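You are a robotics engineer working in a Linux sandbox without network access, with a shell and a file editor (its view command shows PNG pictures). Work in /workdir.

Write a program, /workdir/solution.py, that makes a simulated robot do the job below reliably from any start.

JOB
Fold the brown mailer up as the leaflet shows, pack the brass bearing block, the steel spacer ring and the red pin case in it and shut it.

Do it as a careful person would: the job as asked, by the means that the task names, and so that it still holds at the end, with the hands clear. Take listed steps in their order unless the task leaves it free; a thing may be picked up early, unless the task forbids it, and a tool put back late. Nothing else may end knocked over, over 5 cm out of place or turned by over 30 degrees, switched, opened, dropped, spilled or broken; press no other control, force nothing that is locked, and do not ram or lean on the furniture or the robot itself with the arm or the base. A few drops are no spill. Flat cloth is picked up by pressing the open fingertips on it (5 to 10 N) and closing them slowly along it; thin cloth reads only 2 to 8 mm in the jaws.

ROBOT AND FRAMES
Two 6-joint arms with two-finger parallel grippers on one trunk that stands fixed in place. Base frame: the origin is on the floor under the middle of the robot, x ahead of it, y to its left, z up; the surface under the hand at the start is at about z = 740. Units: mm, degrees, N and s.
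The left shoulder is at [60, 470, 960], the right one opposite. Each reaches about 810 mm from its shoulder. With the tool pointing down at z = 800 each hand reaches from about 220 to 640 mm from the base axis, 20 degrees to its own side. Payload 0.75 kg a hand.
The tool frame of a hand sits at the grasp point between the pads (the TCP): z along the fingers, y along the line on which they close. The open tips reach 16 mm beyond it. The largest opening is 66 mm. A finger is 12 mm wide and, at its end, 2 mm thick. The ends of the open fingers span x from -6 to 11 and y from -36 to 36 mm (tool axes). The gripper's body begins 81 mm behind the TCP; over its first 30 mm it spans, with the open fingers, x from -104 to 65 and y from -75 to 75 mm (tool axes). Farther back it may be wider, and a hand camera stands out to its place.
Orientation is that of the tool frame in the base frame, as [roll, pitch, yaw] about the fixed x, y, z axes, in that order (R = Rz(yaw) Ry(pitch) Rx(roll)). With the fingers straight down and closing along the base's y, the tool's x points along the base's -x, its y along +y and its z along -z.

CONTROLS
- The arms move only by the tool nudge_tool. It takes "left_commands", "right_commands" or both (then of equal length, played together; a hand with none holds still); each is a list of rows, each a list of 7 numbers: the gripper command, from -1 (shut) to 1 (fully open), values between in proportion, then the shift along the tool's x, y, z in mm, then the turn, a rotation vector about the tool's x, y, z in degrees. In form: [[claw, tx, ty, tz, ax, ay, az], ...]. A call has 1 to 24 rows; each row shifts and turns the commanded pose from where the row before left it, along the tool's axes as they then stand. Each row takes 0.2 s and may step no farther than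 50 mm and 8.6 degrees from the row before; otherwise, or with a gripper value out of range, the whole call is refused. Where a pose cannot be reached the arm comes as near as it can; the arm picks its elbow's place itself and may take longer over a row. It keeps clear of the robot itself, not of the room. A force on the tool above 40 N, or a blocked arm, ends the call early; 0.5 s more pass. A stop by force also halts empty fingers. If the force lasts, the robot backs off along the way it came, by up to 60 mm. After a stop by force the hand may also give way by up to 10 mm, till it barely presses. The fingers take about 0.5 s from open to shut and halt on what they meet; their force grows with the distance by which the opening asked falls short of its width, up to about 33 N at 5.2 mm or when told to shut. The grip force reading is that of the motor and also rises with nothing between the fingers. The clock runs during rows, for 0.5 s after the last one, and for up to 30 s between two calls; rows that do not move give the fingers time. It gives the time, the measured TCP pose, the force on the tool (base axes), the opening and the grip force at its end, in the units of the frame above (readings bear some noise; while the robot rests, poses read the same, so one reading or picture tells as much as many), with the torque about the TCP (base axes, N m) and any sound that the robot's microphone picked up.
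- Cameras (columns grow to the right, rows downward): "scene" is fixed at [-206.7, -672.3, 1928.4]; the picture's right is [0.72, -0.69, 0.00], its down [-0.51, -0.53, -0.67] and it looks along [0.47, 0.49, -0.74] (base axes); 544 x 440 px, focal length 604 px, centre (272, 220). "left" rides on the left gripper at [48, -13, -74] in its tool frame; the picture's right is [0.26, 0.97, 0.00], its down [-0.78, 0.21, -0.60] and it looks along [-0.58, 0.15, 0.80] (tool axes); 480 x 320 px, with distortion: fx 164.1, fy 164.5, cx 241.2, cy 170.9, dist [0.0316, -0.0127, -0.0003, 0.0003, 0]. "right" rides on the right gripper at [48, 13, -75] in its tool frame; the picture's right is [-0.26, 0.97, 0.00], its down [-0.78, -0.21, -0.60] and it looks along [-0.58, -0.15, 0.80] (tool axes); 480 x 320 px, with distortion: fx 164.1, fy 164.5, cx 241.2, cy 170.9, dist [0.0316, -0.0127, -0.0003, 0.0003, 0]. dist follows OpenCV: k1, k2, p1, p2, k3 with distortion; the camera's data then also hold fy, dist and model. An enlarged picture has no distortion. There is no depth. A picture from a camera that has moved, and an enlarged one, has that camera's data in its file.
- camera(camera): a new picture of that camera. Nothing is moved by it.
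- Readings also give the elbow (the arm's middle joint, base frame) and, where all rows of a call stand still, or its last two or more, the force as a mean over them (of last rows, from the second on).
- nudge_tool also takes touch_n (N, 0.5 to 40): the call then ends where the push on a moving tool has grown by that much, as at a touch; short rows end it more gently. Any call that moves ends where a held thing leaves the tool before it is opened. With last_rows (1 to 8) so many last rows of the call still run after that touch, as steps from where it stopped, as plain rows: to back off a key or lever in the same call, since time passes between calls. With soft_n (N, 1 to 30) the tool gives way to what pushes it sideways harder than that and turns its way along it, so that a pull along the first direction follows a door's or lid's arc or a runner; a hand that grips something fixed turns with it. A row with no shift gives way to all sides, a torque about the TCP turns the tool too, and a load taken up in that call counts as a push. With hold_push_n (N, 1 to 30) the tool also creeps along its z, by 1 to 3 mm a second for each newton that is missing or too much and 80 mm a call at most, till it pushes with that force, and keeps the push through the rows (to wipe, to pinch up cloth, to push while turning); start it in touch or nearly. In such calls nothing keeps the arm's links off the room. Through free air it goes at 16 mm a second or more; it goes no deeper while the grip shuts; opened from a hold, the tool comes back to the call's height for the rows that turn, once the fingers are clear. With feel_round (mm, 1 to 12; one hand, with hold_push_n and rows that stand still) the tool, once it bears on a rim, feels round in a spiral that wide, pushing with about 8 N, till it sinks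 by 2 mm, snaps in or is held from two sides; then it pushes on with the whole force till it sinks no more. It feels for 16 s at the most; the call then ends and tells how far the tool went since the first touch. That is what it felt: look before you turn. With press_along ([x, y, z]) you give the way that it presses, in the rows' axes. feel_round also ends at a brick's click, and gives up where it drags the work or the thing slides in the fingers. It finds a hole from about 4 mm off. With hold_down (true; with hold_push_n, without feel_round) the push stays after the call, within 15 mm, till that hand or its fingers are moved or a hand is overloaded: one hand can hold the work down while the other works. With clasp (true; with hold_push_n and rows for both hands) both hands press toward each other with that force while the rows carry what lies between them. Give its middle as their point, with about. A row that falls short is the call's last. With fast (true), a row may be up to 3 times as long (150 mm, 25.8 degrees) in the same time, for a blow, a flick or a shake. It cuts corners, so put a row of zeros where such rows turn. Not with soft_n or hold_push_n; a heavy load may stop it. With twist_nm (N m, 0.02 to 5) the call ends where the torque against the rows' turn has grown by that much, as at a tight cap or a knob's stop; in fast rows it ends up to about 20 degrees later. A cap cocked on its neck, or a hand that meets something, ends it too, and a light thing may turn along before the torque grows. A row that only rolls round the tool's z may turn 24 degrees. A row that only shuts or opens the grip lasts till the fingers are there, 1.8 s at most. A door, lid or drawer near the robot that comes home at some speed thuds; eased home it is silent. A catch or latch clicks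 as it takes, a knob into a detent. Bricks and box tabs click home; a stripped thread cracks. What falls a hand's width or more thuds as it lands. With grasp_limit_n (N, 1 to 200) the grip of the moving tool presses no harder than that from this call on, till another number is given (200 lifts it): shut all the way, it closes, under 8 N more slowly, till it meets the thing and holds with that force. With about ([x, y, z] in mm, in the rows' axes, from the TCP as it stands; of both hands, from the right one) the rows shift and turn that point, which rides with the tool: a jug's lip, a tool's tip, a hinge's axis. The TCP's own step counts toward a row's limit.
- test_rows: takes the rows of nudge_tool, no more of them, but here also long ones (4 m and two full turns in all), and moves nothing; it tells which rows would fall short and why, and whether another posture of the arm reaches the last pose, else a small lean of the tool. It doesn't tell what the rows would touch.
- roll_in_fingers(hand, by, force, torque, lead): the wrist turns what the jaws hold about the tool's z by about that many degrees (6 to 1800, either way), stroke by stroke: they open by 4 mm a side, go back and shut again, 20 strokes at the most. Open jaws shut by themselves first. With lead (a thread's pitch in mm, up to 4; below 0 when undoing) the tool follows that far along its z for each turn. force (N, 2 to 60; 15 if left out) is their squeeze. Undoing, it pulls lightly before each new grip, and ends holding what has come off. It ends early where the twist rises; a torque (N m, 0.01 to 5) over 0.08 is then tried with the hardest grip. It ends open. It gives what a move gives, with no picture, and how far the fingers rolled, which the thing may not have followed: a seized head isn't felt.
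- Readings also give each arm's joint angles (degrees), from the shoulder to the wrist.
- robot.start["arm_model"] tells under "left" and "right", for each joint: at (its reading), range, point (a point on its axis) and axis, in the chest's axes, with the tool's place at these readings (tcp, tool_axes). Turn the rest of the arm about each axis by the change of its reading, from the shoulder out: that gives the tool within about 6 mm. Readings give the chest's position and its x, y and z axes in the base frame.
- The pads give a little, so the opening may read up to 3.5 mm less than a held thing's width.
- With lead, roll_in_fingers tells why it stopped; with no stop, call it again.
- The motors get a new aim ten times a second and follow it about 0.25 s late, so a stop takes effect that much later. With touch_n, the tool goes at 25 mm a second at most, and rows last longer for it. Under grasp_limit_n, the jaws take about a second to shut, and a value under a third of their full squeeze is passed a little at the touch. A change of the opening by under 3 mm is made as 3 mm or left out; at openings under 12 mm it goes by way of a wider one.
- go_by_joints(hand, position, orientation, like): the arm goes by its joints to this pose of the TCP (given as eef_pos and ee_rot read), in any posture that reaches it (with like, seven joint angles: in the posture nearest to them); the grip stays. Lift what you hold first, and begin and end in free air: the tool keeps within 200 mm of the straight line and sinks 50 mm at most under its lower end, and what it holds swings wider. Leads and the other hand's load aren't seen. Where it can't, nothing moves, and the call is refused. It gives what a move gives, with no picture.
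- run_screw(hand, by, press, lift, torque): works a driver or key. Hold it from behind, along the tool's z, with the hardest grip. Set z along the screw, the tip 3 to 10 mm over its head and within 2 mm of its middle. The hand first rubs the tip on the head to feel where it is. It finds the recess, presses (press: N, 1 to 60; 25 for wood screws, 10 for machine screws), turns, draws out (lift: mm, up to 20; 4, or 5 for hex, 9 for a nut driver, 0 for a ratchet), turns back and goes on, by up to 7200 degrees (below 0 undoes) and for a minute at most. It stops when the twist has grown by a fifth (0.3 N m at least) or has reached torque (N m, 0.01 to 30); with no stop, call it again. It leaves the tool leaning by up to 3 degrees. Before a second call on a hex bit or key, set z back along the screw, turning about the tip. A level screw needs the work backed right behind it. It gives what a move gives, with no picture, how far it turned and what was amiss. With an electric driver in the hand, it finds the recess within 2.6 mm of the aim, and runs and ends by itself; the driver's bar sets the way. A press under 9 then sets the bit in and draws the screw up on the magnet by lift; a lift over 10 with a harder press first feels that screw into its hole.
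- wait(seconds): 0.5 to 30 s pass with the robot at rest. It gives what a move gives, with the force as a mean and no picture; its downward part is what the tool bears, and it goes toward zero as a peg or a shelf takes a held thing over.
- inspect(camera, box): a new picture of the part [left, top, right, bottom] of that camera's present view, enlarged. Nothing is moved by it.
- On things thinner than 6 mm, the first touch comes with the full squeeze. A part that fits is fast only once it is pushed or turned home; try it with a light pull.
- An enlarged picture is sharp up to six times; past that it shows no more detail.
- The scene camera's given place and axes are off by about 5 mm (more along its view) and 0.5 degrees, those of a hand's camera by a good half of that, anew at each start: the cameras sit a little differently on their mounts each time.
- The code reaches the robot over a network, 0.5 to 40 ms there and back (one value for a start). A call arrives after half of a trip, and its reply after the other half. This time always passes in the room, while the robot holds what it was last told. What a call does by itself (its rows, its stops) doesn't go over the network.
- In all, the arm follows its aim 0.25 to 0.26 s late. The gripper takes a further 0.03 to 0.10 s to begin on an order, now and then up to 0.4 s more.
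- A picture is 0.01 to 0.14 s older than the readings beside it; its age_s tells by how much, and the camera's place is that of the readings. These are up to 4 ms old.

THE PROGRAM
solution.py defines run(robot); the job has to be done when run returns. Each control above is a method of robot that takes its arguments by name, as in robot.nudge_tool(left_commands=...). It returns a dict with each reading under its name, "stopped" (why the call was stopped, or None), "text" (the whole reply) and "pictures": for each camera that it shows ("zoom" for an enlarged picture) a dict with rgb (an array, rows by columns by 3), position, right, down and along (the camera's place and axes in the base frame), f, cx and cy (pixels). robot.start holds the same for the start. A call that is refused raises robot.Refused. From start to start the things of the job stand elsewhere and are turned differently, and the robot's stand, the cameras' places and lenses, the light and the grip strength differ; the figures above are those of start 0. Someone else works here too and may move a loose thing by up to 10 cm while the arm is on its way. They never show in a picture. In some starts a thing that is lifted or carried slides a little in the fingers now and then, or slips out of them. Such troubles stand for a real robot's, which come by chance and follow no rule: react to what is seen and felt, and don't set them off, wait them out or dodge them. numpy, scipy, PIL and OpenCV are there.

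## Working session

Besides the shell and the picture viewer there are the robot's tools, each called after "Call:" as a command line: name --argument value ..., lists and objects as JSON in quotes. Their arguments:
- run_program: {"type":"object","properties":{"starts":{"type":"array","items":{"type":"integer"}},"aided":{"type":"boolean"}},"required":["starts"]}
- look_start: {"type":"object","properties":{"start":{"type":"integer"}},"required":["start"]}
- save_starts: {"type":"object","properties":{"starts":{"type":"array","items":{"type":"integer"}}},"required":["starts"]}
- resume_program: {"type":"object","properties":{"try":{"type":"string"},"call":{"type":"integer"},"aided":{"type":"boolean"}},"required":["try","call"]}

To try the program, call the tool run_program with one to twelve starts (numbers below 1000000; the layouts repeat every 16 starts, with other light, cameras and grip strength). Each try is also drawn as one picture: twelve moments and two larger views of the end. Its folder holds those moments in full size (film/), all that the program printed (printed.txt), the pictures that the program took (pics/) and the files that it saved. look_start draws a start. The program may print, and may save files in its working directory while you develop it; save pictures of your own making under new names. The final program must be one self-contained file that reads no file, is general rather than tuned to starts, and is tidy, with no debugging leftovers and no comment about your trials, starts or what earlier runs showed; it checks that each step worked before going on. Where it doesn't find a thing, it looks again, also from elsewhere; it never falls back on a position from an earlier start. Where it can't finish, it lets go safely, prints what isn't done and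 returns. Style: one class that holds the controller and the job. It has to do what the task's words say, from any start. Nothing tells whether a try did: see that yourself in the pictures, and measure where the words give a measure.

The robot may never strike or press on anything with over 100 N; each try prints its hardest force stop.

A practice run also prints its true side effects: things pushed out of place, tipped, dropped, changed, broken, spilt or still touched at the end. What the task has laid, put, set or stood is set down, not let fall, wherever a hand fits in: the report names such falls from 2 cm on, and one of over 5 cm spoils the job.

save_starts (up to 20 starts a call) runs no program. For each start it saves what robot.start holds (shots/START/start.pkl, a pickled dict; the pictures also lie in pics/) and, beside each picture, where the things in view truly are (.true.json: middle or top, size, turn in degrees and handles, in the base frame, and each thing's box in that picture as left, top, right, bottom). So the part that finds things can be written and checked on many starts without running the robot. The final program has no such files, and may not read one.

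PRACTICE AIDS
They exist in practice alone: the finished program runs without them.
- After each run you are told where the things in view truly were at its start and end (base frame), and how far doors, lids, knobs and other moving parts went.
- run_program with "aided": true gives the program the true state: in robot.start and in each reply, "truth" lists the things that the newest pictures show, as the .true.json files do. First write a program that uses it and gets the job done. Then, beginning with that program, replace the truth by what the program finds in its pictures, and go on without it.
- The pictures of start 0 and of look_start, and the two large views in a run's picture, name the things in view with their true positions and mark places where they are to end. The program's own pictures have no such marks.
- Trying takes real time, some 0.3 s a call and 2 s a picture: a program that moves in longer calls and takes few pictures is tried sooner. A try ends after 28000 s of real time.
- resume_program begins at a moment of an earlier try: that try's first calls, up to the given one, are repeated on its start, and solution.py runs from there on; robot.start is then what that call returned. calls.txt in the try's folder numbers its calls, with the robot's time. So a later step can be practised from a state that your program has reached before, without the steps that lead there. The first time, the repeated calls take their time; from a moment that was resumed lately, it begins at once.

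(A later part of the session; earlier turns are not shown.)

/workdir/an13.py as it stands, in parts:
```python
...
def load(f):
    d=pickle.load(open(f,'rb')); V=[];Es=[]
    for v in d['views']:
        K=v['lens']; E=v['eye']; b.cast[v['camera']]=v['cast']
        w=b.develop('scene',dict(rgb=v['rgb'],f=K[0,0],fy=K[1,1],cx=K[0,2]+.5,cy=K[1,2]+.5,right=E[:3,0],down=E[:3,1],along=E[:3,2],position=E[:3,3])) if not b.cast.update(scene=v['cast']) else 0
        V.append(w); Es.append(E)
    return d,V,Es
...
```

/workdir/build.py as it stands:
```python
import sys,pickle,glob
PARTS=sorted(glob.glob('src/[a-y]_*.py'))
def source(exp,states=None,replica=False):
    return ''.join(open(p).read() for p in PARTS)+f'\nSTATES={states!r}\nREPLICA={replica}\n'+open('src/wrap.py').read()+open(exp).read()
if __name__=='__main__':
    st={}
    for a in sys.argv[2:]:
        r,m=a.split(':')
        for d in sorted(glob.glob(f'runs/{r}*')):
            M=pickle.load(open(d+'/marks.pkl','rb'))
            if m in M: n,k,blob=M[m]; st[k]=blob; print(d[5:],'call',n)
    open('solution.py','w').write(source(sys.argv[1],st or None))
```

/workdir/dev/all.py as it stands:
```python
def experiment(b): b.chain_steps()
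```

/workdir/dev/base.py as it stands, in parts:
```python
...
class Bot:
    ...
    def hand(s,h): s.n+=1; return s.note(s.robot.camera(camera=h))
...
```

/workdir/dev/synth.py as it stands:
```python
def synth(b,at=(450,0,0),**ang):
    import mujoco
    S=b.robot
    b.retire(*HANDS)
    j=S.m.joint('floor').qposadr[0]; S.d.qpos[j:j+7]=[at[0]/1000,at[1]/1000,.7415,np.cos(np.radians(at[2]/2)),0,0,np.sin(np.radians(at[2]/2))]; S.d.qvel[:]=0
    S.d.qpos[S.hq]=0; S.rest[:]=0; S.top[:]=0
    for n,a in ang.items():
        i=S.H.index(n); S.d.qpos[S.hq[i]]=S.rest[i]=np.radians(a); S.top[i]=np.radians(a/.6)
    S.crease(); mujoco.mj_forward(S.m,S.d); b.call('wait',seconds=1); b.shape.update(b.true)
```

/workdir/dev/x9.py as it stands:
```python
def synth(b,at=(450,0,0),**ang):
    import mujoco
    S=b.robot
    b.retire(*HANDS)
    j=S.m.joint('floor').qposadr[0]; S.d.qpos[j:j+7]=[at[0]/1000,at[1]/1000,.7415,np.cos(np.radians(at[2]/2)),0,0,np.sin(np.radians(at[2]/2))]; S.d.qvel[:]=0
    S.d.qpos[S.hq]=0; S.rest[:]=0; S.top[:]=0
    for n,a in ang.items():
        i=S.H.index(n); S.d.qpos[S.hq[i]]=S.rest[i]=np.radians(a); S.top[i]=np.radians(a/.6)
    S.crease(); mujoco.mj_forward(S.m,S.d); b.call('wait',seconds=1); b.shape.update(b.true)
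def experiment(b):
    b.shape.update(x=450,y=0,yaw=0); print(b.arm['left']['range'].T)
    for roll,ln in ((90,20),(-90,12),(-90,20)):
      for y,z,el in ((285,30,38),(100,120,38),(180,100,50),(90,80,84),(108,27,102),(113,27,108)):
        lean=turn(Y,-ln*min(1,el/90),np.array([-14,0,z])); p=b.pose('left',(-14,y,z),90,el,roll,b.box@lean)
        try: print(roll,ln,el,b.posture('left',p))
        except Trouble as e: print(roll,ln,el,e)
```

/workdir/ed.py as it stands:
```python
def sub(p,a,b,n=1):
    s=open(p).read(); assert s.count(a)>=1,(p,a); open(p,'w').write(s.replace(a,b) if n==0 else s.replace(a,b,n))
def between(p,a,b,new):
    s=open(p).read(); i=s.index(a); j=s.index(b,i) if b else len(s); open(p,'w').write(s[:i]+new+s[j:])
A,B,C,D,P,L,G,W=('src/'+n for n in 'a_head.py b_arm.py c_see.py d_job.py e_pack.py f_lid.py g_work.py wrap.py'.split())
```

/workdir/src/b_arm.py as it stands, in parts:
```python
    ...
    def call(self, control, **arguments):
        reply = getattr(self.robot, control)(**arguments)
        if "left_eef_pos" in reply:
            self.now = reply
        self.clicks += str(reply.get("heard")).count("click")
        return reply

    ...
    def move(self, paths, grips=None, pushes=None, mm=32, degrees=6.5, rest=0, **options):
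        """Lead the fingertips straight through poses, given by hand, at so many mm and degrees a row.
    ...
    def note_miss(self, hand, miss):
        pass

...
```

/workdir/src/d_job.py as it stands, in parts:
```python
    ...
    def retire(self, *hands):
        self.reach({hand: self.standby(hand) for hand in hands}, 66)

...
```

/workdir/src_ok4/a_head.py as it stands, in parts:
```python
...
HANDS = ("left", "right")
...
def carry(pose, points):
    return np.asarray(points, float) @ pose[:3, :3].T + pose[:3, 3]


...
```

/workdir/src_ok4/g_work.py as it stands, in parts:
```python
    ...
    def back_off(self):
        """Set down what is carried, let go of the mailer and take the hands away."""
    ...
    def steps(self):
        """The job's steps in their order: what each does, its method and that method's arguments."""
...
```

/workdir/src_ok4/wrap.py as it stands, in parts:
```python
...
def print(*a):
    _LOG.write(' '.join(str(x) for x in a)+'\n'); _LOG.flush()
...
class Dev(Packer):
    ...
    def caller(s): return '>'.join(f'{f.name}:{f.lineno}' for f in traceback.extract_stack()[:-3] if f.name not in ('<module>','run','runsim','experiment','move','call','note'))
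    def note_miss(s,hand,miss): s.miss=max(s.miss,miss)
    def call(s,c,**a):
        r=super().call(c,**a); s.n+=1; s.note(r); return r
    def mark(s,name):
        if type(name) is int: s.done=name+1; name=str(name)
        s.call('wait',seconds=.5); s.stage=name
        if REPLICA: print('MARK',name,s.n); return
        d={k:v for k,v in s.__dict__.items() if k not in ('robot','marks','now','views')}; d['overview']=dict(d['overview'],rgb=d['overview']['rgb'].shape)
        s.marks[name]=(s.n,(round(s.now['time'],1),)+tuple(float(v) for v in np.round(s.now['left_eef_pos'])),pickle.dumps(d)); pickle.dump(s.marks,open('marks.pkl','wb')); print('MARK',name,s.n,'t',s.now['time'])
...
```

```bash
cd /workdir && python3 - <<'E'
import json,glob,pickle
for f in sorted(glob.glob('runs/058_start*/marks.pkl')):
    d=pickle.load(open(f,'rb'))
    k=list(d)[-1]; th=pickle.loads(d[k][2])['things']
    print(f[5:18],k,[{k:v for k,v in t.items() if k not in('name','box')} for n,t in th.items() if 'leaf' in n])
E
```

```text
058_start10/m 9 [{'centre': [796.0, -36.0, 873.0], 'size': [420.0, 193.0, 265.0], 'yaw': -90.0, 'tilt': 0, 'foot_top_z': [740.0, 1005.0]}]
058_start13/m 9 [{'centre': [750.0, 43.0, 873.0], 'size': [420.0, 193.0, 265.0], 'yaw': -91.0, 'tilt': 0, 'foot_top_z': [740.0, 1005.0]}]
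058_start16/m 19 [{'centre': [798.0, 75.0, 873.0], 'size': [420.0, 193.0, 265.0], 'yaw': -91.0, 'tilt': 0, 'foot_top_z': [740.0, 1005.0]}]
058_start19/m 4 [{'centre': [742.0, -24.0, 873.0], 'size': [420.0, 193.0, 265.0], 'yaw': -92.0, 'tilt': 0, 'foot_top_z': [740.0, 1005.0]}]
058_start20/m 19 [{'centre': [750.0, -31.0, 873.0], 'size': [420.0, 193.0, 265.0], 'yaw': -91.0, 'tilt': 0, 'foot_top_z': [740.0, 1005.0]}]
058_start22/m 19 [{'centre': [752.0, 49.0, 873.0], 'size': [420.0, 193.0, 265.0], 'yaw': -91.0, 'tilt': 0, 'foot_top_z': [740.0, 1005.0]}]
058_start30/m 9 [{'centre': [794.0, -58.0, 873.0], 'size': [420.0, 193.0, 265.0], 'yaw': -89.0, 'tilt': 0, 'foot_top_z': [740.0, 1005.0]}]
058_start44/m 8 [{'centre': [793.0, -61.0, 873.0], 'size': [420.0, 193.0, 265.0], 'yaw': -90.0, 'tilt': 0, 'foot_top_z': [740.0, 1005.0]}]
058_start5/ma 9 [{'centre': [753.0, -4.0, 873.0], 'size': [420.0, 193.0, 265.0], 'yaw': -90.0, 'tilt': 0, 'foot_top_z': [740.0, 1005.0]}]
058_start7/ma 9 [{'centre': [744.0, -38.0, 873.0], 'size': [420.0, 193.0, 265.0], 'yaw': -87.0, 'tilt': 0, 'foot_top_z': [740.0, 1005.0]}]
058_start8/ma 19 [{'centre': [747.0, 67.0, 873.0], 'size': [420.0, 193.0, 265.0], 'yaw': -92.0, 'tilt': 0, 'foot_top_z': [740.0, 1005.0]}]
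058_start9/ma 19 [{'centre': [749.0, 94.0, 873.0], 'size': [420.0, 193.0, 265.0], 'yaw': -91.0, 'tilt': 0, 'foot_top_z': [740.0, 1005.0]}]
```

```bash
cd /workdir && cat > /tmp/e1.py <<'E'
from ed import *
sub(W,"    def note_miss(s,hand,miss): s.miss=max(s.miss,miss)",'''    def note_miss(s,hand,miss):
        s.miss=max(s.miss,miss)
        P=carry(s.aim[hand],[(x,y,z) for x,ys,zs in ((0,(-36,36),(0,)),(-34,(-77,77),(-89,-116)),(29,(-77,77),(-89,-116)),(-115,(-23,23),(-106,-151)),(75,(-25,25),(-80,-105)),(-35,(-35,35),(-230,)),(35,(-35,35),(-230,))) for y in ys for z in zs])
        P=P[(np.abs(P[:,1])<310)&(P[:,2]<1010)]
        if len(P):
            c=(645+(P[:,2]-740)*.73-P[:,0]).min()*.81
            if c<s.__dict__.get('near',(22,))[0]: s.near=(round(c),hand[0],s.n,[f.name for f in traceback.extract_stack() if f.name not in ('<module>','run','runsim','experiment','move','call','note','perform','rows_for','note_miss','work','chain_steps')][-3:])''')
sub(W,"        s.call('wait',seconds=.5); s.stage=name\n","        s.call('wait',seconds=.5); s.stage=name\n        if 'near' in s.__dict__: print('   NEAR',*s.__dict__.pop('near'))\n")
E
PYTHONPATH=. python3 /tmp/e1.py; cat dev/synth.py > dev/x9.py; cat >> dev/x9.py <<'E'
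def experiment(b):
    b.require=lambda *a:None; b.show=lambda *a:None; b.pinch=lambda h,f=0:b.move({},{h:0})
    b.glance=lambda *a,**k:None; b.look=lambda *a,**k:b.retire(*HANDS)
    synth(b,at=(700,600,0)); b.shape.update(x=468,y=4,yaw=0,front=90,back=90,lid=4)
    for k,(what,step,*a) in enumerate(b.steps()):
        if k<15: continue
        try: step(*a); print('ok',what); b.mark(k)
        except Trouble as e: print('trouble',what,e); b.back_off()
E
python3 rs2.py dev/x9.py 4 "keep=False" 2>&1 | cut -c1-200; python3 build.py dev/all.py
```

```text
ok bend the tuck
MARK 15 28
ok bend the left wing
MARK 16 42
ok bend the right wing
MARK 17 56
ok put the wings in
MARK 18 69
   HIT 81 shut_lid:1381>hold:784>perform:299 ('right_rail', 'table') 19.3
ok shut the lid
MARK 19 93
sim 159 real 11.1
```

Call:
run_program --starts '[5,7,10,13,19,30,44,17,18,27,47,36]' --aided true

```text
start 5: the program ran to its end; ended at 981 s after 664 calls; force stops 0; side effects: none; picture: runs/059_start5/film.png
truly, at the start (base frame, mm): brown mailer middle [300.0, 20.0, 741.0], turned -103.0 degrees; brass bearing block middle [579.0, -313.0, 748.0], turned -106.0 degrees; brown mailer inside top [304.0, 19.0, 743.0], turned -103.0 degrees; steel spacer ring middle [508.0, 331.0, 748.0], turned 115.0 degrees; red pin case middle [579.0, 226.0, 749.0], turned 107.0 degrees; brown mailer left inner wall middle [349.0, 238.0, 741.0], turned to 0.0 degrees (shut 90.0, open 0.0); brown mailer left wall top middle [341.0, 200.0, 741.0], turned to 0.0 degrees (shut 90.0, open 0.0); brown mailer right back ear middle [369.0, -134.0, 741.0], turned to 0.0 degrees (shut 90.0, open 0.0); brown mailer left outer wall middle [332.0, 161.0, 741.0], turned to 0.0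 degrees (shut 90.0, open 0.0); brown mailer right outer wall middle [268.0, -122.0, 741.0], turned to -0.0 degrees (shut 90.0, open 0.0); brown mailer left back ear middle [429.0, 129.0, 741.0], turned to 0.0 degrees (shut 90.0, open 0.0); brown mailer right wall top middle [259.0, -160.0, 741.0], turned to 0.0 degrees (shut 90.0, open 0.0); brown mailer right inner wall middle [250.0, -199.0, 741.0], turned to 0.0 degrees (shut 90.0, open 0.0); brown mailer back wall middle [400.0, -3.0, 741.0], turned to -0.0 degrees (shut 90.0, open 0.0); brown mailer right lid wing middle [472.0, -147.0, 741.0], turned to 0.0 degrees (shut 90.0, open 0.0); brown mailer left front ear middle [231.0, 174.0, 741.0], turned to -0.0 degrees (shut 90.0, open 0.0)
truly, at the end (base frame, mm): brown mailer right wall top middle [454.0, -104.0, 815.0], turned to 88.0 degrees (shut 90.0, open 0.0); brown mailer left wall top middle [471.0, 105.0, 814.0], turned to 91.9 degrees (shut 90.0, open 0.0); brown mailer right outer wall middle [453.0, -108.0, 778.0], turned to 89.6 degrees (shut 90.0, open 0.0); brown mailer left outer wall middle [471.0, 109.0, 778.0], turned to 89.6 degrees (shut 90.0, open 0.0); brown mailer right lid wing middle [455.0, -97.0, 785.0], turned to 89.2 degrees (shut 90.0, open 0.0); brown mailer right inner wall middle [454.0, -101.0, 779.0], turned to 91.5 degrees (shut 90.0, open 0.0); brown mailer left lid wing middle [471.0, 97.0, 785.0], turned to 89.2 degrees (shut 90.0, open 0.0); brown mailer left inner wall middle [471.0, 101.0, 778.0], turned to 87.5 degrees (shut 90.0, open 0.0); brown mailer lid middle [463.0, 0.0, 812.0], turned to 91.0 degrees (shut 90.0, open 0.0); brown mailer front wall middle [396.0, 6.0, 778.0], turned to 89.3 degrees (shut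 90.0, open 0.0); brown mailer tuck flap middle [399.0, 6.0, 777.0], turned to 88.7 degrees (shut 90.0, open 0.0); brown mailer back wall middle [528.0, -5.0, 778.0], turned to 91.0 degrees (shut 90.0, open 0.0); leaflet middle [753.0, -4.0, 873.0], turned -90.0 degrees
truly, parts that move: brown mailer left inner wall turns from 90 (shut) to 0 (open) degrees: 0 at the start, 0 to 118.1 on the way, 87.5 at the end; brown mailer left wall top turns from 90 (shut) to 0 (open) degrees: 0 at the start, 0 to 96.4 on the way, 91.9 at the end; brown mailer right back ear turns from 90 (shut) to 0 (open) degrees: 0 at the start, -1.1 to 137.6 on the way, 89.6 at the end; brown mailer left outer wall turns from 90 (shut) to 0 (open) degrees: 0 at the start, 0 to 90.4 on the way, 89.6 at the end; brown mailer right outer wall turns from 90 (shut) to 0 (open) degrees: -0 at the start, -0 to 90.4 on the way, 89.6 at the end; brown mailer left back ear turns from 90 (shut) to 0 (open) degrees: 0 at the start, -8.9 to 133.7 on the way, 89.6 at the end; brown mailer right wall top turns from 90 (shut) to 0 (open) degrees: 0 at the start, 0 to 93.9 on the way, 88 at the end; brown mailer right inner wall turns from 90 (shut) to 0 (open) degrees: 0 at the start, 0 to 117.8 on the way, 91.5 at the end

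start 7: the program ran to its end; ended at 310 s after 241 calls; force stops 0; side effects: none; picture: runs/059_start7/film.png
truly, at the start (base frame, mm): brown mailer middle [273.0, -67.0, 741.0], turned -94.0 degrees; brass bearing block middle [398.0, -409.0, 748.0], turned -21.0 degrees; brown mailer inside top [277.0, -67.0, 743.0], turned -94.0 degrees; steel spacer ring middle [375.0, 348.0, 748.0], turned 83.0 degrees; red pin case middle [524.0, 370.0, 749.0], turned -155.0 degrees; brown mailer left inner wall middle [287.0, 157.0, 741.0], turned to 0.0 degrees (shut 90.0, open 0.0); brown mailer left wall top middle [285.0, 118.0, 741.0], turned to 0.0 degrees (shut 90.0, open 0.0); brown mailer left outer wall middle [282.0, 78.0, 741.0], turned to 0.0 degrees (shut 90.0, open 0.0); brown mailer left back ear middle [383.0, 61.0, 741.0], turned to 0.0 degrees (shut 90.0, open 0.0); brown mailer back wall middle [376.0, -73.0, 741.0], turned to -0.0 degrees (shut 90.0, open 0.0); brown mailer front wall middle [170.0, -60.0, 741.0], turned to 0.0 degrees (shut 90.0, open 0.0); brown mailer left front ear middle [180.0, 75.0, 741.0], turned to -0.0 degrees (shut 90.0, open 0.0); brown mailer right outer wall middle [263.0, -211.0, 741.0], turned to -0.0 degrees (shut 90.0, open 0.0); brown mailer right back ear middle [365.0, -208.0, 741.0], turned to 0.0 degrees (shut 90.0, open 0.0); brown mailer left lid wing middle [485.0, 44.0, 741.0], turned to 0.0 degrees (shut 90.0, open 0.0); brown mailer right front ear middle [162.0, -195.0, 741.0], turned to -0.0 degrees (shut 90.0, open 0.0)
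truly, at the end (base frame, mm): brown mailer middle [423.0, -244.0, 743.0], turned -17.0 degrees; brass bearing block middle [398.0, -409.0, 748.0], turned -21.0 degrees; brown mailer inside top [425.0, -240.0, 744.0], turned -17.0 degrees; steel spacer ring middle [385.0, 433.0, 748.0], turned 103.0 degrees; brown mailer front wall middle [393.0, -342.0, 749.0], turned to 10.0 degrees (shut 90.0, open 0.0); brown mailer right front ear middle [522.0, -380.0, 750.0], turned to 0.4 degrees (shut 90.0, open 0.0); brown mailer lid middle [459.0, -124.0, 868.0], turned to -0.8 degrees (shut 90.0, open 0.0); brown mailer right lid wing middle [578.0, -161.0, 869.0], turned to -0.2 degrees (shut 90.0, open 0.0); brown mailer right outer wall middle [562.0, -287.0, 743.0], turned to -2.2 degrees (shut 90.0, open 0.0); brown mailer back wall middle [447.0, -166.0, 776.0], turned to 65.4 degrees (shut 90.0, open 0.0); brown mailer right back ear middle [576.0, -206.0, 776.0], turned to -1.0 degrees (shut 90.0, open 0.0); brown mailer tuck flap middle [471.0, -84.0, 956.0], turned to 0.1 degrees (shut 90.0, open 0.0); brown mailer right wall top middle [600.0, -299.0, 742.0], turned to 0.9 degrees (shut 90.0, open 0.0); brown mailer left front ear middle [264.0, -301.0, 748.0], turned to 0.7 degrees (shut 90.0, open 0.0); brown mailer right inner wall middle [637.0, -310.0, 741.0], turned to 0.8 degrees (shut 90.0, open 0.0); brown mailer left lid wing middle [339.0, -91.0, 869.0], turned to 9.2 degrees (shut 90.0, open 0.0)
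truly, parts that move: brown mailer left inner wall turns from 90 (shut) to 0 (open) degrees: 0 at the start, -0.2 to 1 on the way, -0.2 at the end; brown mailer left wall top turns from 90 (shut) to 0 (open) degrees: 0 at the start, -0.1 to 0.9 on the way, -0.1 at the end; brown mailer left outer wall turns from 90 (shut) to 0 (open) degrees: 0 at the start, 0 to 1.9 on the way, 0.7 at the end; brown mailer left back ear turns from 90 (shut) to 0 (open) degrees: 0 at the start, -9 to 0.3 on the way, -1.1 at the end; brown mailer back wall turns from 90 (shut) to 0 (open) degrees: -0 at the start, -0 to 140.4 on the way, 65.4 at the end; brown mailer front wall turns from 90 (shut) to 0 (open) degrees: 0 at the start, 0 to 22.9 on the way, 10 at the end; brown mailer left front ear turns from 90 (shut) to 0 (open) degrees: -0 at the start, -0 to 1.3 on the way, 0.7 at the end; brown mailer right outer wall turns from 90 (shut) to 0 (open) degrees: -0 at the start, -18.8 to 1.3 on the way, -2.2 at the end

start 10: the program ran to its end; ended at 962 s after 650 calls; force stops 0; side effects: none; picture: runs/059_start10/film.png
truly, at the start (base frame, mm): brown mailer middle [310.0, 34.0, 741.0], turned -126.0 degrees; brass bearing block middle [580.0, -323.0, 748.0], turned 9.0 degrees; brown mailer inside top [313.0, 32.0, 743.0], turned -126.0 degrees; steel spacer ring middle [387.0, 333.0, 748.0], turned 88.0 degrees; red pin case middle [594.0, 329.0, 749.0], turned -83.0 degrees; brown mailer left inner wall middle [440.0, 216.0, 741.0], turned to 0.0 degrees (shut 90.0, open 0.0); brown mailer left wall top middle [417.0, 184.0, 741.0], turned to 0.0 degrees (shut 90.0, open 0.0); brown mailer left front ear middle [306.0, 203.0, 741.0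], turned to -0.0 degrees (shut 90.0, open 0.0); brown mailer right outer wall middle [225.0, -84.0, 741.0], turned to -0.0 degrees (shut 90.0, open 0.0); brown mailer right back ear middle [314.0, -135.0, 741.0], turned to 0.0 degrees (shut 90.0, open 0.0); brown mailer left outer wall middle [394.0, 152.0, 741.0], turned to 0.0 degrees (shut 90.0, open 0.0); brown mailer right wall top middle [202.0, -116.0, 741.0], turned to 0.0 degrees (shut 90.0, open 0.0); brown mailer back wall middle [393.0, -26.0, 741.0], turned to -0.0 degrees (shut 90.0, open 0.0); brown mailer right inner wall middle [179.0, -148.0, 741.0], turned to 0.0 degrees (shut 90.0, open 0.0); brown mailer right front ear middle [148.0, -17.0, 741.0], turned to -0.0 degrees (shut 90.0, open 0.0); brown mailer front wall middle [226.0, 94.0, 741.0], turned to 0.0 degrees (shut 90.0, open 0.0)
truly, at the end (base frame, mm): brown mailer left wall top middle [451.0, 115.0, 815.0], turned to 89.2 degrees (shut 90.0, open 0.0); brown mailer right wall top middle [449.0, -95.0, 815.0], turned to 88.1 degrees (shut 90.0, open 0.0); brown mailer left outer wall middle [451.0, 119.0, 778.0], turned to 89.6 degrees (shut 90.0, open 0.0); brown mailer right outer wall middle [449.0, -98.0, 778.0], turned to 89.6 degrees (shut 90.0, open 0.0); brown mailer left lid wing middle [451.0, 108.0, 785.0], turned to 89.2 degrees (shut 90.0, open 0.0); brown mailer right lid wing middle [449.0, -87.0, 785.0], turned to 89.2 degrees (shut 90.0, open 0.0); brown mailer left inner wall middle [451.0, 112.0, 779.0], turned to 90.2 degrees (shut 90.0, open 0.0); brown mailer right inner wall middle [449.0, -91.0, 779.0], turned to 91.4 degrees (shut 90.0, open 0.0); brown mailer lid middle [450.0, 10.0, 812.0], turned to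 91.0 degrees (shut 90.0, open 0.0); brown mailer back wall middle [516.0, 9.0, 778.0], turned to 91.0 degrees (shut 90.0, open 0.0); brown mailer front wall middle [383.0, 11.0, 778.0], turned to 89.3 degrees (shut 90.0, open 0.0); brown mailer tuck flap middle [386.0, 11.0, 777.0], turned to 88.7 degrees (shut 90.0, open 0.0); leaflet middle [796.0, -36.0, 873.0], turned -90.0 degrees
truly, parts that move: brown mailer left inner wall turns from 90 (shut) to 0 (open) degrees: 0 at the start, 0 to 108 on the way, 90.2 at the end; brown mailer left wall top turns from 90 (shut) to 0 (open) degrees: 0 at the start, 0 to 97.6 on the way, 89.2 at the end; brown mailer left front ear turns from 90 (shut) to 0 (open) degrees: -0 at the start, -12.1 to 139.9 on the way, 89.6 at the end; brown mailer right outer wall turns from 90 (shut) to 0 (open) degrees: -0 at the start, -0 to 90.4 on the way, 89.6 at the end; brown mailer right back ear turns from 90 (shut) to 0 (open) degrees: 0 at the start, -1 to 136.7 on the way, 89.6 at the end; brown mailer left outer wall turns from 90 (shut) to 0 (open) degrees: 0 at the start, 0 to 90.4 on the way, 89.6 at the end; brown mailer right wall top turns from 90 (shut) to 0 (open) degrees: 0 at the start, 0 to 98.2 on the way, 88.1 at the end; brown mailer back wall turns from 90 (shut) to 0 (open) degrees: -0 at the start, -0 to 139.9 on the way, 91 at the end

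start 13: the program ran to its end; ended at 939 s after 630 calls; force stops 0; side effects: none; picture: runs/059_start13/film.png
truly, at the start (base frame, mm): brown mailer middle [296.0, 87.0, 741.0], turned -106.0 degrees; brass bearing block middle [647.0, -284.0, 748.0], turned 22.0 degrees; brown mailer inside top [300.0, 86.0, 743.0], turned -106.0 degrees; steel spacer ring middle [267.0, 323.0, 748.0], turned -50.0 degrees; red pin case middle [517.0, 284.0, 749.0], turned 82.0 degrees; brown mailer right outer wall middle [257.0, -52.0, 741.0], turned to -0.0 degrees (shut 90.0, open 0.0); brown mailer right wall top middle [247.0, -91.0, 741.0], turned to 0.0 degrees (shut 90.0, open 0.0); brown mailer right back ear middle [358.0, -70.0, 741.0], turned to 0.0 degrees (shut 90.0, open 0.0); brown mailer left inner wall middle [357.0, 303.0, 741.0], turned to 0.0 degrees (shut 90.0, open 0.0); brown mailer left wall top middle [346.0, 266.0, 741.0], turned to 0.0 degrees (shut 90.0, open 0.0); brown mailer left outer wall middle [335.0, 227.0, 741.0], turned to 0.0 degrees (shut 90.0, open 0.0); brown mailer right inner wall middle [236.0, -128.0, 741.0], turned to 0.0 degrees (shut 90.0, open 0.0); brown mailer right front ear middle [162.0, -15.0, 741.0], turned to -0.0 degrees (shut 90.0, open 0.0); brown mailer back wall middle [396.0, 60.0, 741.0], turned to -0.0 degrees (shut 90.0, open 0.0); brown mailer left front ear middle [235.0, 245.0, 741.0], turned to -0.0 degrees (shut 90.0, open 0.0); brown mailer left back ear middle [431.0, 190.0, 741.0], turned to 0.0 degrees (shut 90.0, open 0.0)
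truly, at the end (base frame, mm): brown mailer right wall top middle [454.0, -109.0, 815.0], turned to 87.9 degrees (shut 90.0, open 0.0); brown mailer left wall top middle [472.0, 100.0, 815.0], turned to 85.8 degrees (shut 90.0, open 0.0); brown mailer right outer wall middle [454.0, -113.0, 778.0], turned to 89.6 degrees (shut 90.0, open 0.0); brown mailer right lid wing middle [455.0, -102.0, 785.0], turned to 89.2 degrees (shut 90.0, open 0.0); brown mailer right inner wall middle [454.0, -106.0, 779.0], turned to 91.5 degrees (shut 90.0, open 0.0); brown mailer left outer wall middle [472.0, 103.0, 778.0], turned to 89.6 degrees (shut 90.0, open 0.0); brown mailer left lid wing middle [472.0, 92.0, 785.0], turned to 89.2 degrees (shut 90.0, open 0.0); brown mailer left inner wall middle [472.0, 96.0, 779.0], turned to 93.6 degrees (shut 90.0, open 0.0); brown mailer lid middle [463.0, -5.0, 812.0], turned to 91.0 degrees (shut 90.0, open 0.0); brown mailer back wall middle [529.0, -10.0, 778.0], turned to 91.0 degrees (shut 90.0, open 0.0); brown mailer front wall middle [396.0, 1.0, 778.0], turned to 89.2 degrees (shut 90.0, open 0.0); brown mailer tuck flap middle [399.0, 1.0, 777.0], turned to 88.7 degrees (shut 90.0, open 0.0); leaflet middle [750.0, 43.0, 873.0], turned -91.0 degrees
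truly, parts that move: brown mailer right outer wall turns from 90 (shut) to 0 (open) degrees: -0 at the start, -0 to 90.4 on the way, 89.6 at the end; brown mailer right wall top turns from 90 (shut) to 0 (open) degrees: 0 at the start, 0 to 98.2 on the way, 87.9 at the end; brown mailer right back ear turns from 90 (shut) to 0 (open) degrees: 0 at the start, -1.2 to 137.8 on the way, 89.6 at the end; brown mailer left inner wall turns from 90 (shut) to 0 (open) degrees: 0 at the start, 0 to 111.5 on the way, 93.6 at the end; brown mailer left wall top turns from 90 (shut) to 0 (open) degrees: 0 at the start, 0 to 98 on the way, 85.8 at the end; brown mailer left outer wall turns from 90 (shut) to 0 (open) degrees: 0 at the start, 0 to 90.4 on the way, 89.6 at the end; brown mailer right inner wall turns from 90 (shut) to 0 (open) degrees: 0 at the start, 0 to 112 on the way, 91.5 at the end; brown mailer right front ear turns from 90 (shut) to 0 (open) degrees: -0 at the start, -12.3 to 137.1 on the way, 89.6 at the end

start 19: the program ran to its end; ended at 753 s after 521 calls; force stops 0; side effects: none; picture: runs/059_start19/film.png
truly, at the start (base frame, mm): brown mailer middle [302.0, -67.0, 741.0], turned -84.0 degrees; brass bearing block middle [427.0, -286.0, 748.0], turned -148.0 degrees; brown mailer inside top [306.0, -67.0, 743.0], turned -84.0 degrees; steel spacer ring middle [440.0, 223.0, 748.0], turned -63.0 degrees; red pin case middle [658.0, 313.0, 749.0], turned 143.0 degrees; brown mailer right outer wall middle [317.0, -211.0, 741.0], turned to -0.0 degrees (shut 90.0, open 0.0); brown mailer left inner wall middle [278.0, 156.0, 741.0], turned to 0.0 degrees (shut 90.0, open 0.0); brown mailer left back ear middle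 [388.0, 78.0, 741.0], turned to 0.0 degrees (shut 90.0, open 0.0); brown mailer right back ear middle [417.0, -190.0, 741.0], turned to 0.0 degrees (shut 90.0, open 0.0); brown mailer left wall top middle [282.0, 117.0, 741.0], turned to 0.0 degrees (shut 90.0, open 0.0); brown mailer right wall top middle [322.0, -251.0, 741.0], turned to 0.0 degrees (shut 90.0, open 0.0); brown mailer back wall middle [404.0, -56.0, 741.0], turned to -0.0 degrees (shut 90.0, open 0.0); brown mailer left outer wall middle [286.0, 77.0, 741.0], turned to 0.0 degrees (shut 90.0, open 0.0); brown mailer right front ear middle [215.0, -212.0, 741.0], turned to -0.0 degrees (shut 90.0, open 0.0); brown mailer front wall middle [200.0, -78.0, 741.0], turned to 0.0 degrees (shut 90.0, open 0.0); brown mailer right inner wall middle [326.0, -290.0, 741.0], turned to 0.0 degrees (shut 90.0, open 0.0)
truly, at the end (base frame, mm): brown mailer middle [513.0, -188.0, 741.0], turned -29.0 degrees; brass bearing block middle [474.0, -437.0, 748.0], turned -140.0 degrees; brown mailer inside top [515.0, -184.0, 743.0], turned -29.0 degrees; steel spacer ring middle [240.0, -13.0, 748.0], turned 95.0 degrees; red pin case middle [311.0, 438.0, 749.0], turned 141.0 degrees; brown mailer front wall middle [481.0, -246.0, 778.0], turned to 89.4 degrees (shut 90.0, open 0.0); brown mailer right wall top middle [605.0, -239.0, 815.0], turned to 82.8 degrees (shut 90.0, open 0.0); brown mailer right front ear middle [587.0, -271.0, 777.0], turned to 89.6 degrees (shut 90.0, open 0.0); brown mailer tuck flap middle [545.0, -130.0, 977.0], turned to 0.0 degrees (shut 90.0, open 0.0); brown mailer lid middle [546.0, -130.0, 879.0], turned to 0.1 degrees (shut 90.0, open 0.0); brown mailer right inner wall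 middle [602.0, -237.0, 779.0], turned to 96.6 degrees (shut 90.0, open 0.0); brown mailer right outer wall middle [608.0, -241.0, 778.0], turned to 89.7 degrees (shut 90.0, open 0.0); brown mailer left wall top middle [422.0, -136.0, 815.0], turned to 86.2 degrees (shut 90.0, open 0.0); brown mailer right lid wing middle [655.0, -190.0, 880.0], turned to -2.8 degrees (shut 90.0, open 0.0); brown mailer left inner wall middle [425.0, -138.0, 779.0], turned to 93.2 degrees (shut 90.0, open 0.0); brown mailer left outer wall middle [419.0, -135.0, 778.0], turned to 89.6 degrees (shut 90.0, open 0.0)
truly, parts that move: brown mailer right outer wall turns from 90 (shut) to 0 (open) degrees: -0 at the start, -0.3 to 90.4 on the way, 89.7 at the end; brown mailer left inner wall turns from 90 (shut) to 0 (open) degrees: 0 at the start, 0 to 110.8 on the way, 93.2 at the end; brown mailer left back ear turns from 90 (shut) to 0 (open) degrees: 0 at the start, -8.4 to 137.5 on the way, 89.6 at the end; brown mailer right back ear turns from 90 (shut) to 0 (open) degrees: 0 at the start, -0.9 to 138.3 on the way, 89.6 at the end; brown mailer left wall top turns from 90 (shut) to 0 (open) degrees: 0 at the start, 0 to 98.2 on the way, 86.2 at the end; brown mailer right wall top turns from 90 (shut) to 0 (open) degrees: 0 at the start, -0.2 to 98.3 on the way, 82.8 at the end; brown mailer back wall turns from 90 (shut) to 0 (open) degrees: -0 at the start, -0.1 to 140.1 on the way, 89.2 at the end; brown mailer left outer wall turns from 90 (shut) to 0 (open) degrees: 0 at the start, 0 to 90.4 on the way, 89.6 at the end

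start 30: the program ran to its end; ended at 937 s after 632 calls; force stops 0; side effects: none; picture: runs/059_start30/film.png
truly, at the start (base frame, mm): brown mailer middle [320.0, -9.0, 741.0], turned -92.0 degrees; brass bearing block middle [547.0, -320.0, 748.0], turned 101.0 degrees; brown mailer inside top [324.0, -9.0, 743.0], turned -92.0 degrees; steel spacer ring middle [512.0, 187.0, 748.0], turned -93.0 degrees; red pin case middle [531.0, 311.0, 749.0], turned 82.0 degrees; brown mailer left back ear middle [426.0, 123.0, 741.0], turned to 0.0 degrees (shut 90.0, open 0.0); brown mailer left outer wall middle [325.0, 136.0, 741.0], turned to 0.0 degrees (shut 90.0, open 0.0); brown mailer left wall top middle [326.0, 176.0, 741.0], turned to 0.0 degrees (shut 90.0, open 0.0); brown mailer left inner wall middle [327.0, 215.0, 741.0], turned to 0.0 degrees (shut 90.0, open 0.0); brown mailer left lid wing middle [529.0, 109.0, 741.0], turned to 0.0 degrees (shut 90.0, open 0.0); brown mailer left front ear middle [223.0, 129.0, 741.0], turned to -0.0 degrees (shut 90.0, open 0.0); brown mailer back wall middle [423.0, -12.0, 741.0], turned to -0.0 degrees (shut 90.0, open 0.0); brown mailer right outer wall middle [316.0, -154.0, 741.0], turned to -0.0 degrees (shut 90.0, open 0.0); brown mailer right wall top middle [315.0, -194.0, 741.0], turned to 0.0 degrees (shut 90.0, open 0.0); brown mailer right inner wall middle [314.0, -233.0, 741.0], turned to 0.0 degrees (shut 90.0, open 0.0); brown mailer right back ear middle [418.0, -147.0, 741.0], turned to 0.0 degrees (shut 90.0, open 0.0)
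truly, at the end (base frame, mm): brown mailer left wall top middle [447.0, 109.0, 815.0], turned to 85.1 degrees (shut 90.0, open 0.0); brown mailer right wall top middle [453.0, -102.0, 815.0], turned to 83.2 degrees (shut 90.0, open 0.0); brown mailer left outer wall middle [447.0, 112.0, 778.0], turned to 89.6 degrees (shut 90.0, open 0.0); brown mailer left lid wing middle [448.0, 101.0, 785.0], turned to 89.2 degrees (shut 90.0, open 0.0); brown mailer left inner wall middle [447.0, 105.0, 779.0], turned to 94.4 degrees (shut 90.0, open 0.0); brown mailer right outer wall middle [453.0, -105.0, 778.0], turned to 89.7 degrees (shut 90.0, open 0.0); brown mailer right lid wing middle [453.0, -94.0, 785.0], turned to 89.2 degrees (shut 90.0, open 0.0); brown mailer right inner wall middle [453.0, -98.0, 779.0], turned to 96.2 degrees (shut 90.0, open 0.0); brown mailer lid middle [450.0, 3.0, 812.0], turned to 91.0 degrees (shut 90.0, open 0.0); brown mailer back wall middle [516.0, 5.0, 778.0], turned to 91.0 degrees (shut 90.0, open 0.0); brown mailer tuck flap middle [386.0, 2.0, 777.0], turned to 88.7 degrees (shut 90.0, open 0.0); brown mailer front wall middle [383.0, 2.0, 778.0], turned to 89.3 degrees (shut 90.0, open 0.0); leaflet middle [794.0, -58.0, 873.0], turned -89.0 degrees
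truly, parts that move: brown mailer left back ear turns from 90 (shut) to 0 (open) degrees: 0 at the start, -9 to 129.9 on the way, 89.6 at the end; brown mailer left outer wall turns from 90 (shut) to 0 (open) degrees: 0 at the start, 0 to 90.4 on the way, 89.6 at the end; brown mailer left wall top turns from 90 (shut) to 0 (open) degrees: 0 at the start, 0 to 95.2 on the way, 85.1 at the end; brown mailer left inner wall turns from 90 (shut) to 0 (open) degrees: 0 at the start, 0 to 113.1 on the way, 94.4 at the end; brown mailer left lid wing turns from 90 (shut) to 0 (open) degrees: 0 at the start, 0 to 114.5 on the way, 89.2 at the end; brown mailer left front ear turns from 90 (shut) to 0 (open) degrees: -0 at the start, -9.9 to 140.6 on the way, 89.6 at the end; brown mailer back wall turns from 90 (shut) to 0 (open) degrees: -0 at the start, -0 to 140.4 on the way, 91 at the end; brown mailer right outer wall turns from 90 (shut) to 0 (open) degrees: -0 at the start, -0 to 90.4 on the way, 89.7 at the end

start 44: the program ran to its end; ended at 1014 s after 682 calls; force stops 0; side effects: none; picture: runs/059_start44/film.png
truly, at the start (base frame, mm): brown mailer middle [288.0, 14.0, 741.0], turned -64.0 degrees; brass bearing block middle [637.0, -364.0, 748.0], turned 38.0 degrees; brown mailer inside top [292.0, 16.0, 743.0], turned -64.0 degrees; steel spacer ring middle [700.0, 220.0, 748.0], turned 75.0 degrees; red pin case middle [548.0, 296.0, 749.0], turned 180.0 degrees; brown mailer left back ear middle [321.0, 180.0, 741.0], turned to 0.0 degrees (shut 90.0, open 0.0); brown mailer left lid wing middle [419.0, 216.0, 741.0], turned to 0.0 degrees (shut 90.0, open 0.0); brown mailer left outer wall middle [225.0, 145.0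, 741.0], turned to 0.0 degrees (shut 90.0, open 0.0); brown mailer back wall middle [381.0, 59.0, 741.0], turned to -0.0 degrees (shut 90.0, open 0.0); brown mailer lid middle [473.0, 103.0, 741.0], turned to -0.0 degrees (shut 90.0, open 0.0); brown mailer left wall top middle [208.0, 181.0, 741.0], turned to 0.0 degrees (shut 90.0, open 0.0); brown mailer left inner wall middle [191.0, 216.0, 741.0], turned to 0.0 degrees (shut 90.0, open 0.0); brown mailer right front ear middle [255.0, -151.0, 741.0], turned to -0.0 degrees (shut 90.0, open 0.0); brown mailer right outer wall middle [351.0, -116.0, 741.0], turned to -0.0 degrees (shut 90.0, open 0.0); brown mailer front wall middle [196.0, -30.0, 741.0], turned to 0.0 degrees (shut 90.0, open 0.0); brown mailer right wall top middle [368.0, -152.0, 741.0], turned to 0.0 degrees (shut 90.0, open 0.0)
truly, at the end (base frame, mm): brown mailer left wall top middle [458.0, 107.0, 815.0], turned to 88.8 degrees (shut 90.0, open 0.0); brown mailer right wall top middle [454.0, -103.0, 815.0], turned to 86.1 degrees (shut 90.0, open 0.0); brown mailer left outer wall middle [458.0, 110.0, 778.0], turned to 89.6 degrees (shut 90.0, open 0.0); brown mailer right outer wall middle [454.0, -107.0, 778.0], turned to 89.6 degrees (shut 90.0, open 0.0); brown mailer left lid wing middle [458.0, 99.0, 785.0], turned to 89.2 degrees (shut 90.0, open 0.0); brown mailer left inner wall middle [458.0, 103.0, 779.0], turned to 90.7 degrees (shut 90.0, open 0.0); brown mailer right lid wing middle [455.0, -96.0, 785.0], turned to 89.2 degrees (shut 90.0, open 0.0); brown mailer right inner wall middle [454.0, -100.0, 779.0], turned to 93.3 degrees (shut 90.0, open 0.0); brown mailer lid middle [456.0, 2.0, 812.0], turned to 91.0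 degrees (shut 90.0, open 0.0); brown mailer front wall middle [389.0, 3.0, 778.0], turned to 89.3 degrees (shut 90.0, open 0.0); brown mailer tuck flap middle [392.0, 3.0, 777.0], turned to 88.7 degrees (shut 90.0, open 0.0); brown mailer back wall middle [522.0, 1.0, 778.0], turned to 91.0 degrees (shut 90.0, open 0.0); leaflet middle [794.0, -61.0, 873.0], turned -90.0 degrees
truly, parts that move: brown mailer left back ear turns from 90 (shut) to 0 (open) degrees: 0 at the start, -7.8 to 136.4 on the way, 89.6 at the end; brown mailer left lid wing turns from 90 (shut) to 0 (open) degrees: 0 at the start, 0 to 113.3 on the way, 89.2 at the end; brown mailer left outer wall turns from 90 (shut) to 0 (open) degrees: 0 at the start, 0 to 90.4 on the way, 89.6 at the end; brown mailer back wall turns from 90 (shut) to 0 (open) degrees: -0 at the start, -0 to 139.8 on the way, 91 at the end; brown mailer lid turns from 90 (shut) to 0 (open) degrees: -0 at the start, -2.4 to 91 on the way, 91 at the end; brown mailer left wall top turns from 90 (shut) to 0 (open) degrees: 0 at the start, 0 to 97.8 on the way, 88.8 at the end; brown mailer left inner wall turns from 90 (shut) to 0 (open) degrees: 0 at the start, 0 to 114.8 on the way, 90.7 at the end; brown mailer right front ear turns from 90 (shut) to 0 (open) degrees: -0 at the start, -13.1 to 138.2 on the way, 89.6 at the end

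start 17: the program ran to its end; ended at 1051 s after 709 calls; force stops 0; side effects: none; picture: runs/059_start17/film.png
truly, at the start (base frame, mm): brown mailer middle [312.0, -20.0, 741.0], turned -117.0 degrees; brass bearing block middle [464.0, -342.0, 748.0], turned 156.0 degrees; brown mailer inside top [316.0, -22.0, 743.0], turned -117.0 degrees; steel spacer ring middle [529.0, 169.0, 748.0], turned 120.0 degrees; red pin case middle [362.0, 301.0, 749.0], turned -96.0 degrees; brown mailer right back ear middle [341.0, -187.0, 741.0], turned to 0.0 degrees (shut 90.0, open 0.0); brown mailer right lid wing middle [438.0, -225.0, 741.0], turned to 0.0 degrees (shut 90.0, open 0.0); brown mailer back wall middle [404.0, -68.0, 741.0], turned to -0.0 degrees (shut 90.0, open 0.0); brown mailer right outer wall middle [246.0, -149.0, 741.0], turned to -0.0 degrees (shut 90.0, open 0.0); brown mailer right wall top middle [228.0, -185.0, 741.0], turned to 0.0 degrees (shut 90.0, open 0.0); brown mailer lid middle [494.0, -114.0, 741.0], turned to -0.0 degrees (shut 90.0, open 0.0); brown mailer right inner wall middle [210.0, -220.0, 741.0], turned to 0.0 degrees (shut 90.0, open 0.0); brown mailer tuck flap middle [581.0, -159.0, 741.0], turned to -0.0 degrees (shut 90.0, open 0.0); brown mailer left front ear middle [284.0, 146.0, 741.0], turned to -0.0 degrees (shut 90.0, open 0.0); brown mailer right front ear middle [160.0, -94.0, 741.0], turned to -0.0 degrees (shut 90.0, open 0.0); brown mailer front wall middle [221.0, 27.0, 741.0], turned to 0.0 degrees (shut 90.0, open 0.0)
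truly, at the end (base frame, mm): brown mailer left wall top middle [457.0, 101.0, 815.0], turned to 87.4 degrees (shut 90.0, open 0.0); brown mailer right wall top middle [456.0, -109.0, 814.0], turned to 90.5 degrees (shut 90.0, open 0.0); brown mailer left outer wall middle [457.0, 105.0, 778.0], turned to 89.6 degrees (shut 90.0, open 0.0); brown mailer left inner wall middle [457.0, 97.0, 779.0], turned to 92.0 degrees (shut 90.0, open 0.0); brown mailer right outer wall middle [456.0, -113.0, 778.0], turned to 89.6 degrees (shut 90.0, open 0.0); brown mailer right lid wing middle [457.0, -101.0, 785.0], turned to 89.2 degrees (shut 90.0, open 0.0); brown mailer right inner wall middle [456.0, -105.0, 778.0], turned to 88.9 degrees (shut 90.0, open 0.0); brown mailer lid middle [457.0, -4.0, 812.0], turned to 91.0 degrees (shut 90.0, open 0.0); brown mailer front wall middle [390.0, -4.0, 778.0], turned to 89.3 degrees (shut 90.0, open 0.0); brown mailer tuck flap middle [393.0, -4.0, 777.0], turned to 88.7 degrees (shut 90.0, open 0.0); brown mailer back wall middle [522.0, -4.0, 778.0], turned to 91.0 degrees (shut 90.0, open 0.0); leaflet middle [750.0, -100.0, 873.0], turned -90.0 degrees
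truly, parts that move: brown mailer right back ear turns from 90 (shut) to 0 (open) degrees: 0 at the start, -1.1 to 139 on the way, 89.6 at the end; brown mailer right lid wing turns from 90 (shut) to 0 (open) degrees: 0 at the start, -0.5 to 117.2 on the way, 89.2 at the end; brown mailer back wall turns from 90 (shut) to 0 (open) degrees: -0 at the start, -0 to 139.7 on the way, 91 at the end; brown mailer right outer wall turns from 90 (shut) to 0 (open) degrees: -0 at the start, -0 to 90.4 on the way, 89.6 at the end; brown mailer right wall top turns from 90 (shut) to 0 (open) degrees: 0 at the start, -0.1 to 95.5 on the way, 90.5 at the end; brown mailer lid turns from 90 (shut) to 0 (open) degrees: -0 at the start, -3 to 91 on the way, 91 at the end; brown mailer right inner wall turns from 90 (shut) to 0 (open) degrees: 0 at the start, -0.1 to 112.8 on the way, 88.9 at the end; brown mailer tuck flap turns from 90 (shut) to 0 (open) degrees: -0 at the start, -0 to 116.7 on the way, 88.7 at the end

start 18: the program ran to its end; ended at 967 s after 662 calls; force stops 0; side effects: none; picture: runs/059_start18/film.png
truly, at the start (base frame, mm): brown mailer middle [292.0, -37.0, 741.0], turned -118.0 degrees; brass bearing block middle [581.0, -330.0, 748.0], turned 175.0 degrees; brown mailer inside top [296.0, -39.0, 743.0], turned -118.0 degrees; steel spacer ring middle [439.0, 245.0, 748.0], turned -135.0 degrees; red pin case middle [506.0, 344.0, 749.0], turned 64.0 degrees; brown mailer back wall middle [383.0, -85.0, 741.0], turned to -0.0 degrees (shut 90.0, open 0.0); brown mailer right back ear middle [319.0, -204.0, 741.0], turned to 0.0 degrees (shut 90.0, open 0.0); brown mailer right outer wall middle [225.0, -166.0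, 741.0], turned to -0.0 degrees (shut 90.0, open 0.0); brown mailer left wall top middle [378.0, 126.0, 741.0], turned to 0.0 degrees (shut 90.0, open 0.0); brown mailer left outer wall middle [359.0, 91.0, 741.0], turned to 0.0 degrees (shut 90.0, open 0.0); brown mailer left front ear middle [265.0, 130.0, 741.0], turned to -0.0 degrees (shut 90.0, open 0.0); brown mailer lid middle [473.0, -132.0, 741.0], turned to -0.0 degrees (shut 90.0, open 0.0); brown mailer left inner wall middle [396.0, 161.0, 741.0], turned to 0.0 degrees (shut 90.0, open 0.0); brown mailer right wall top middle [206.0, -201.0, 741.0], turned to 0.0 degrees (shut 90.0, open 0.0); brown mailer right lid wing middle [416.0, -243.0, 741.0], turned to 0.0 degrees (shut 90.0, open 0.0); brown mailer front wall middle [201.0, 10.0, 741.0], turned to 0.0 degrees (shut 90.0, open 0.0)
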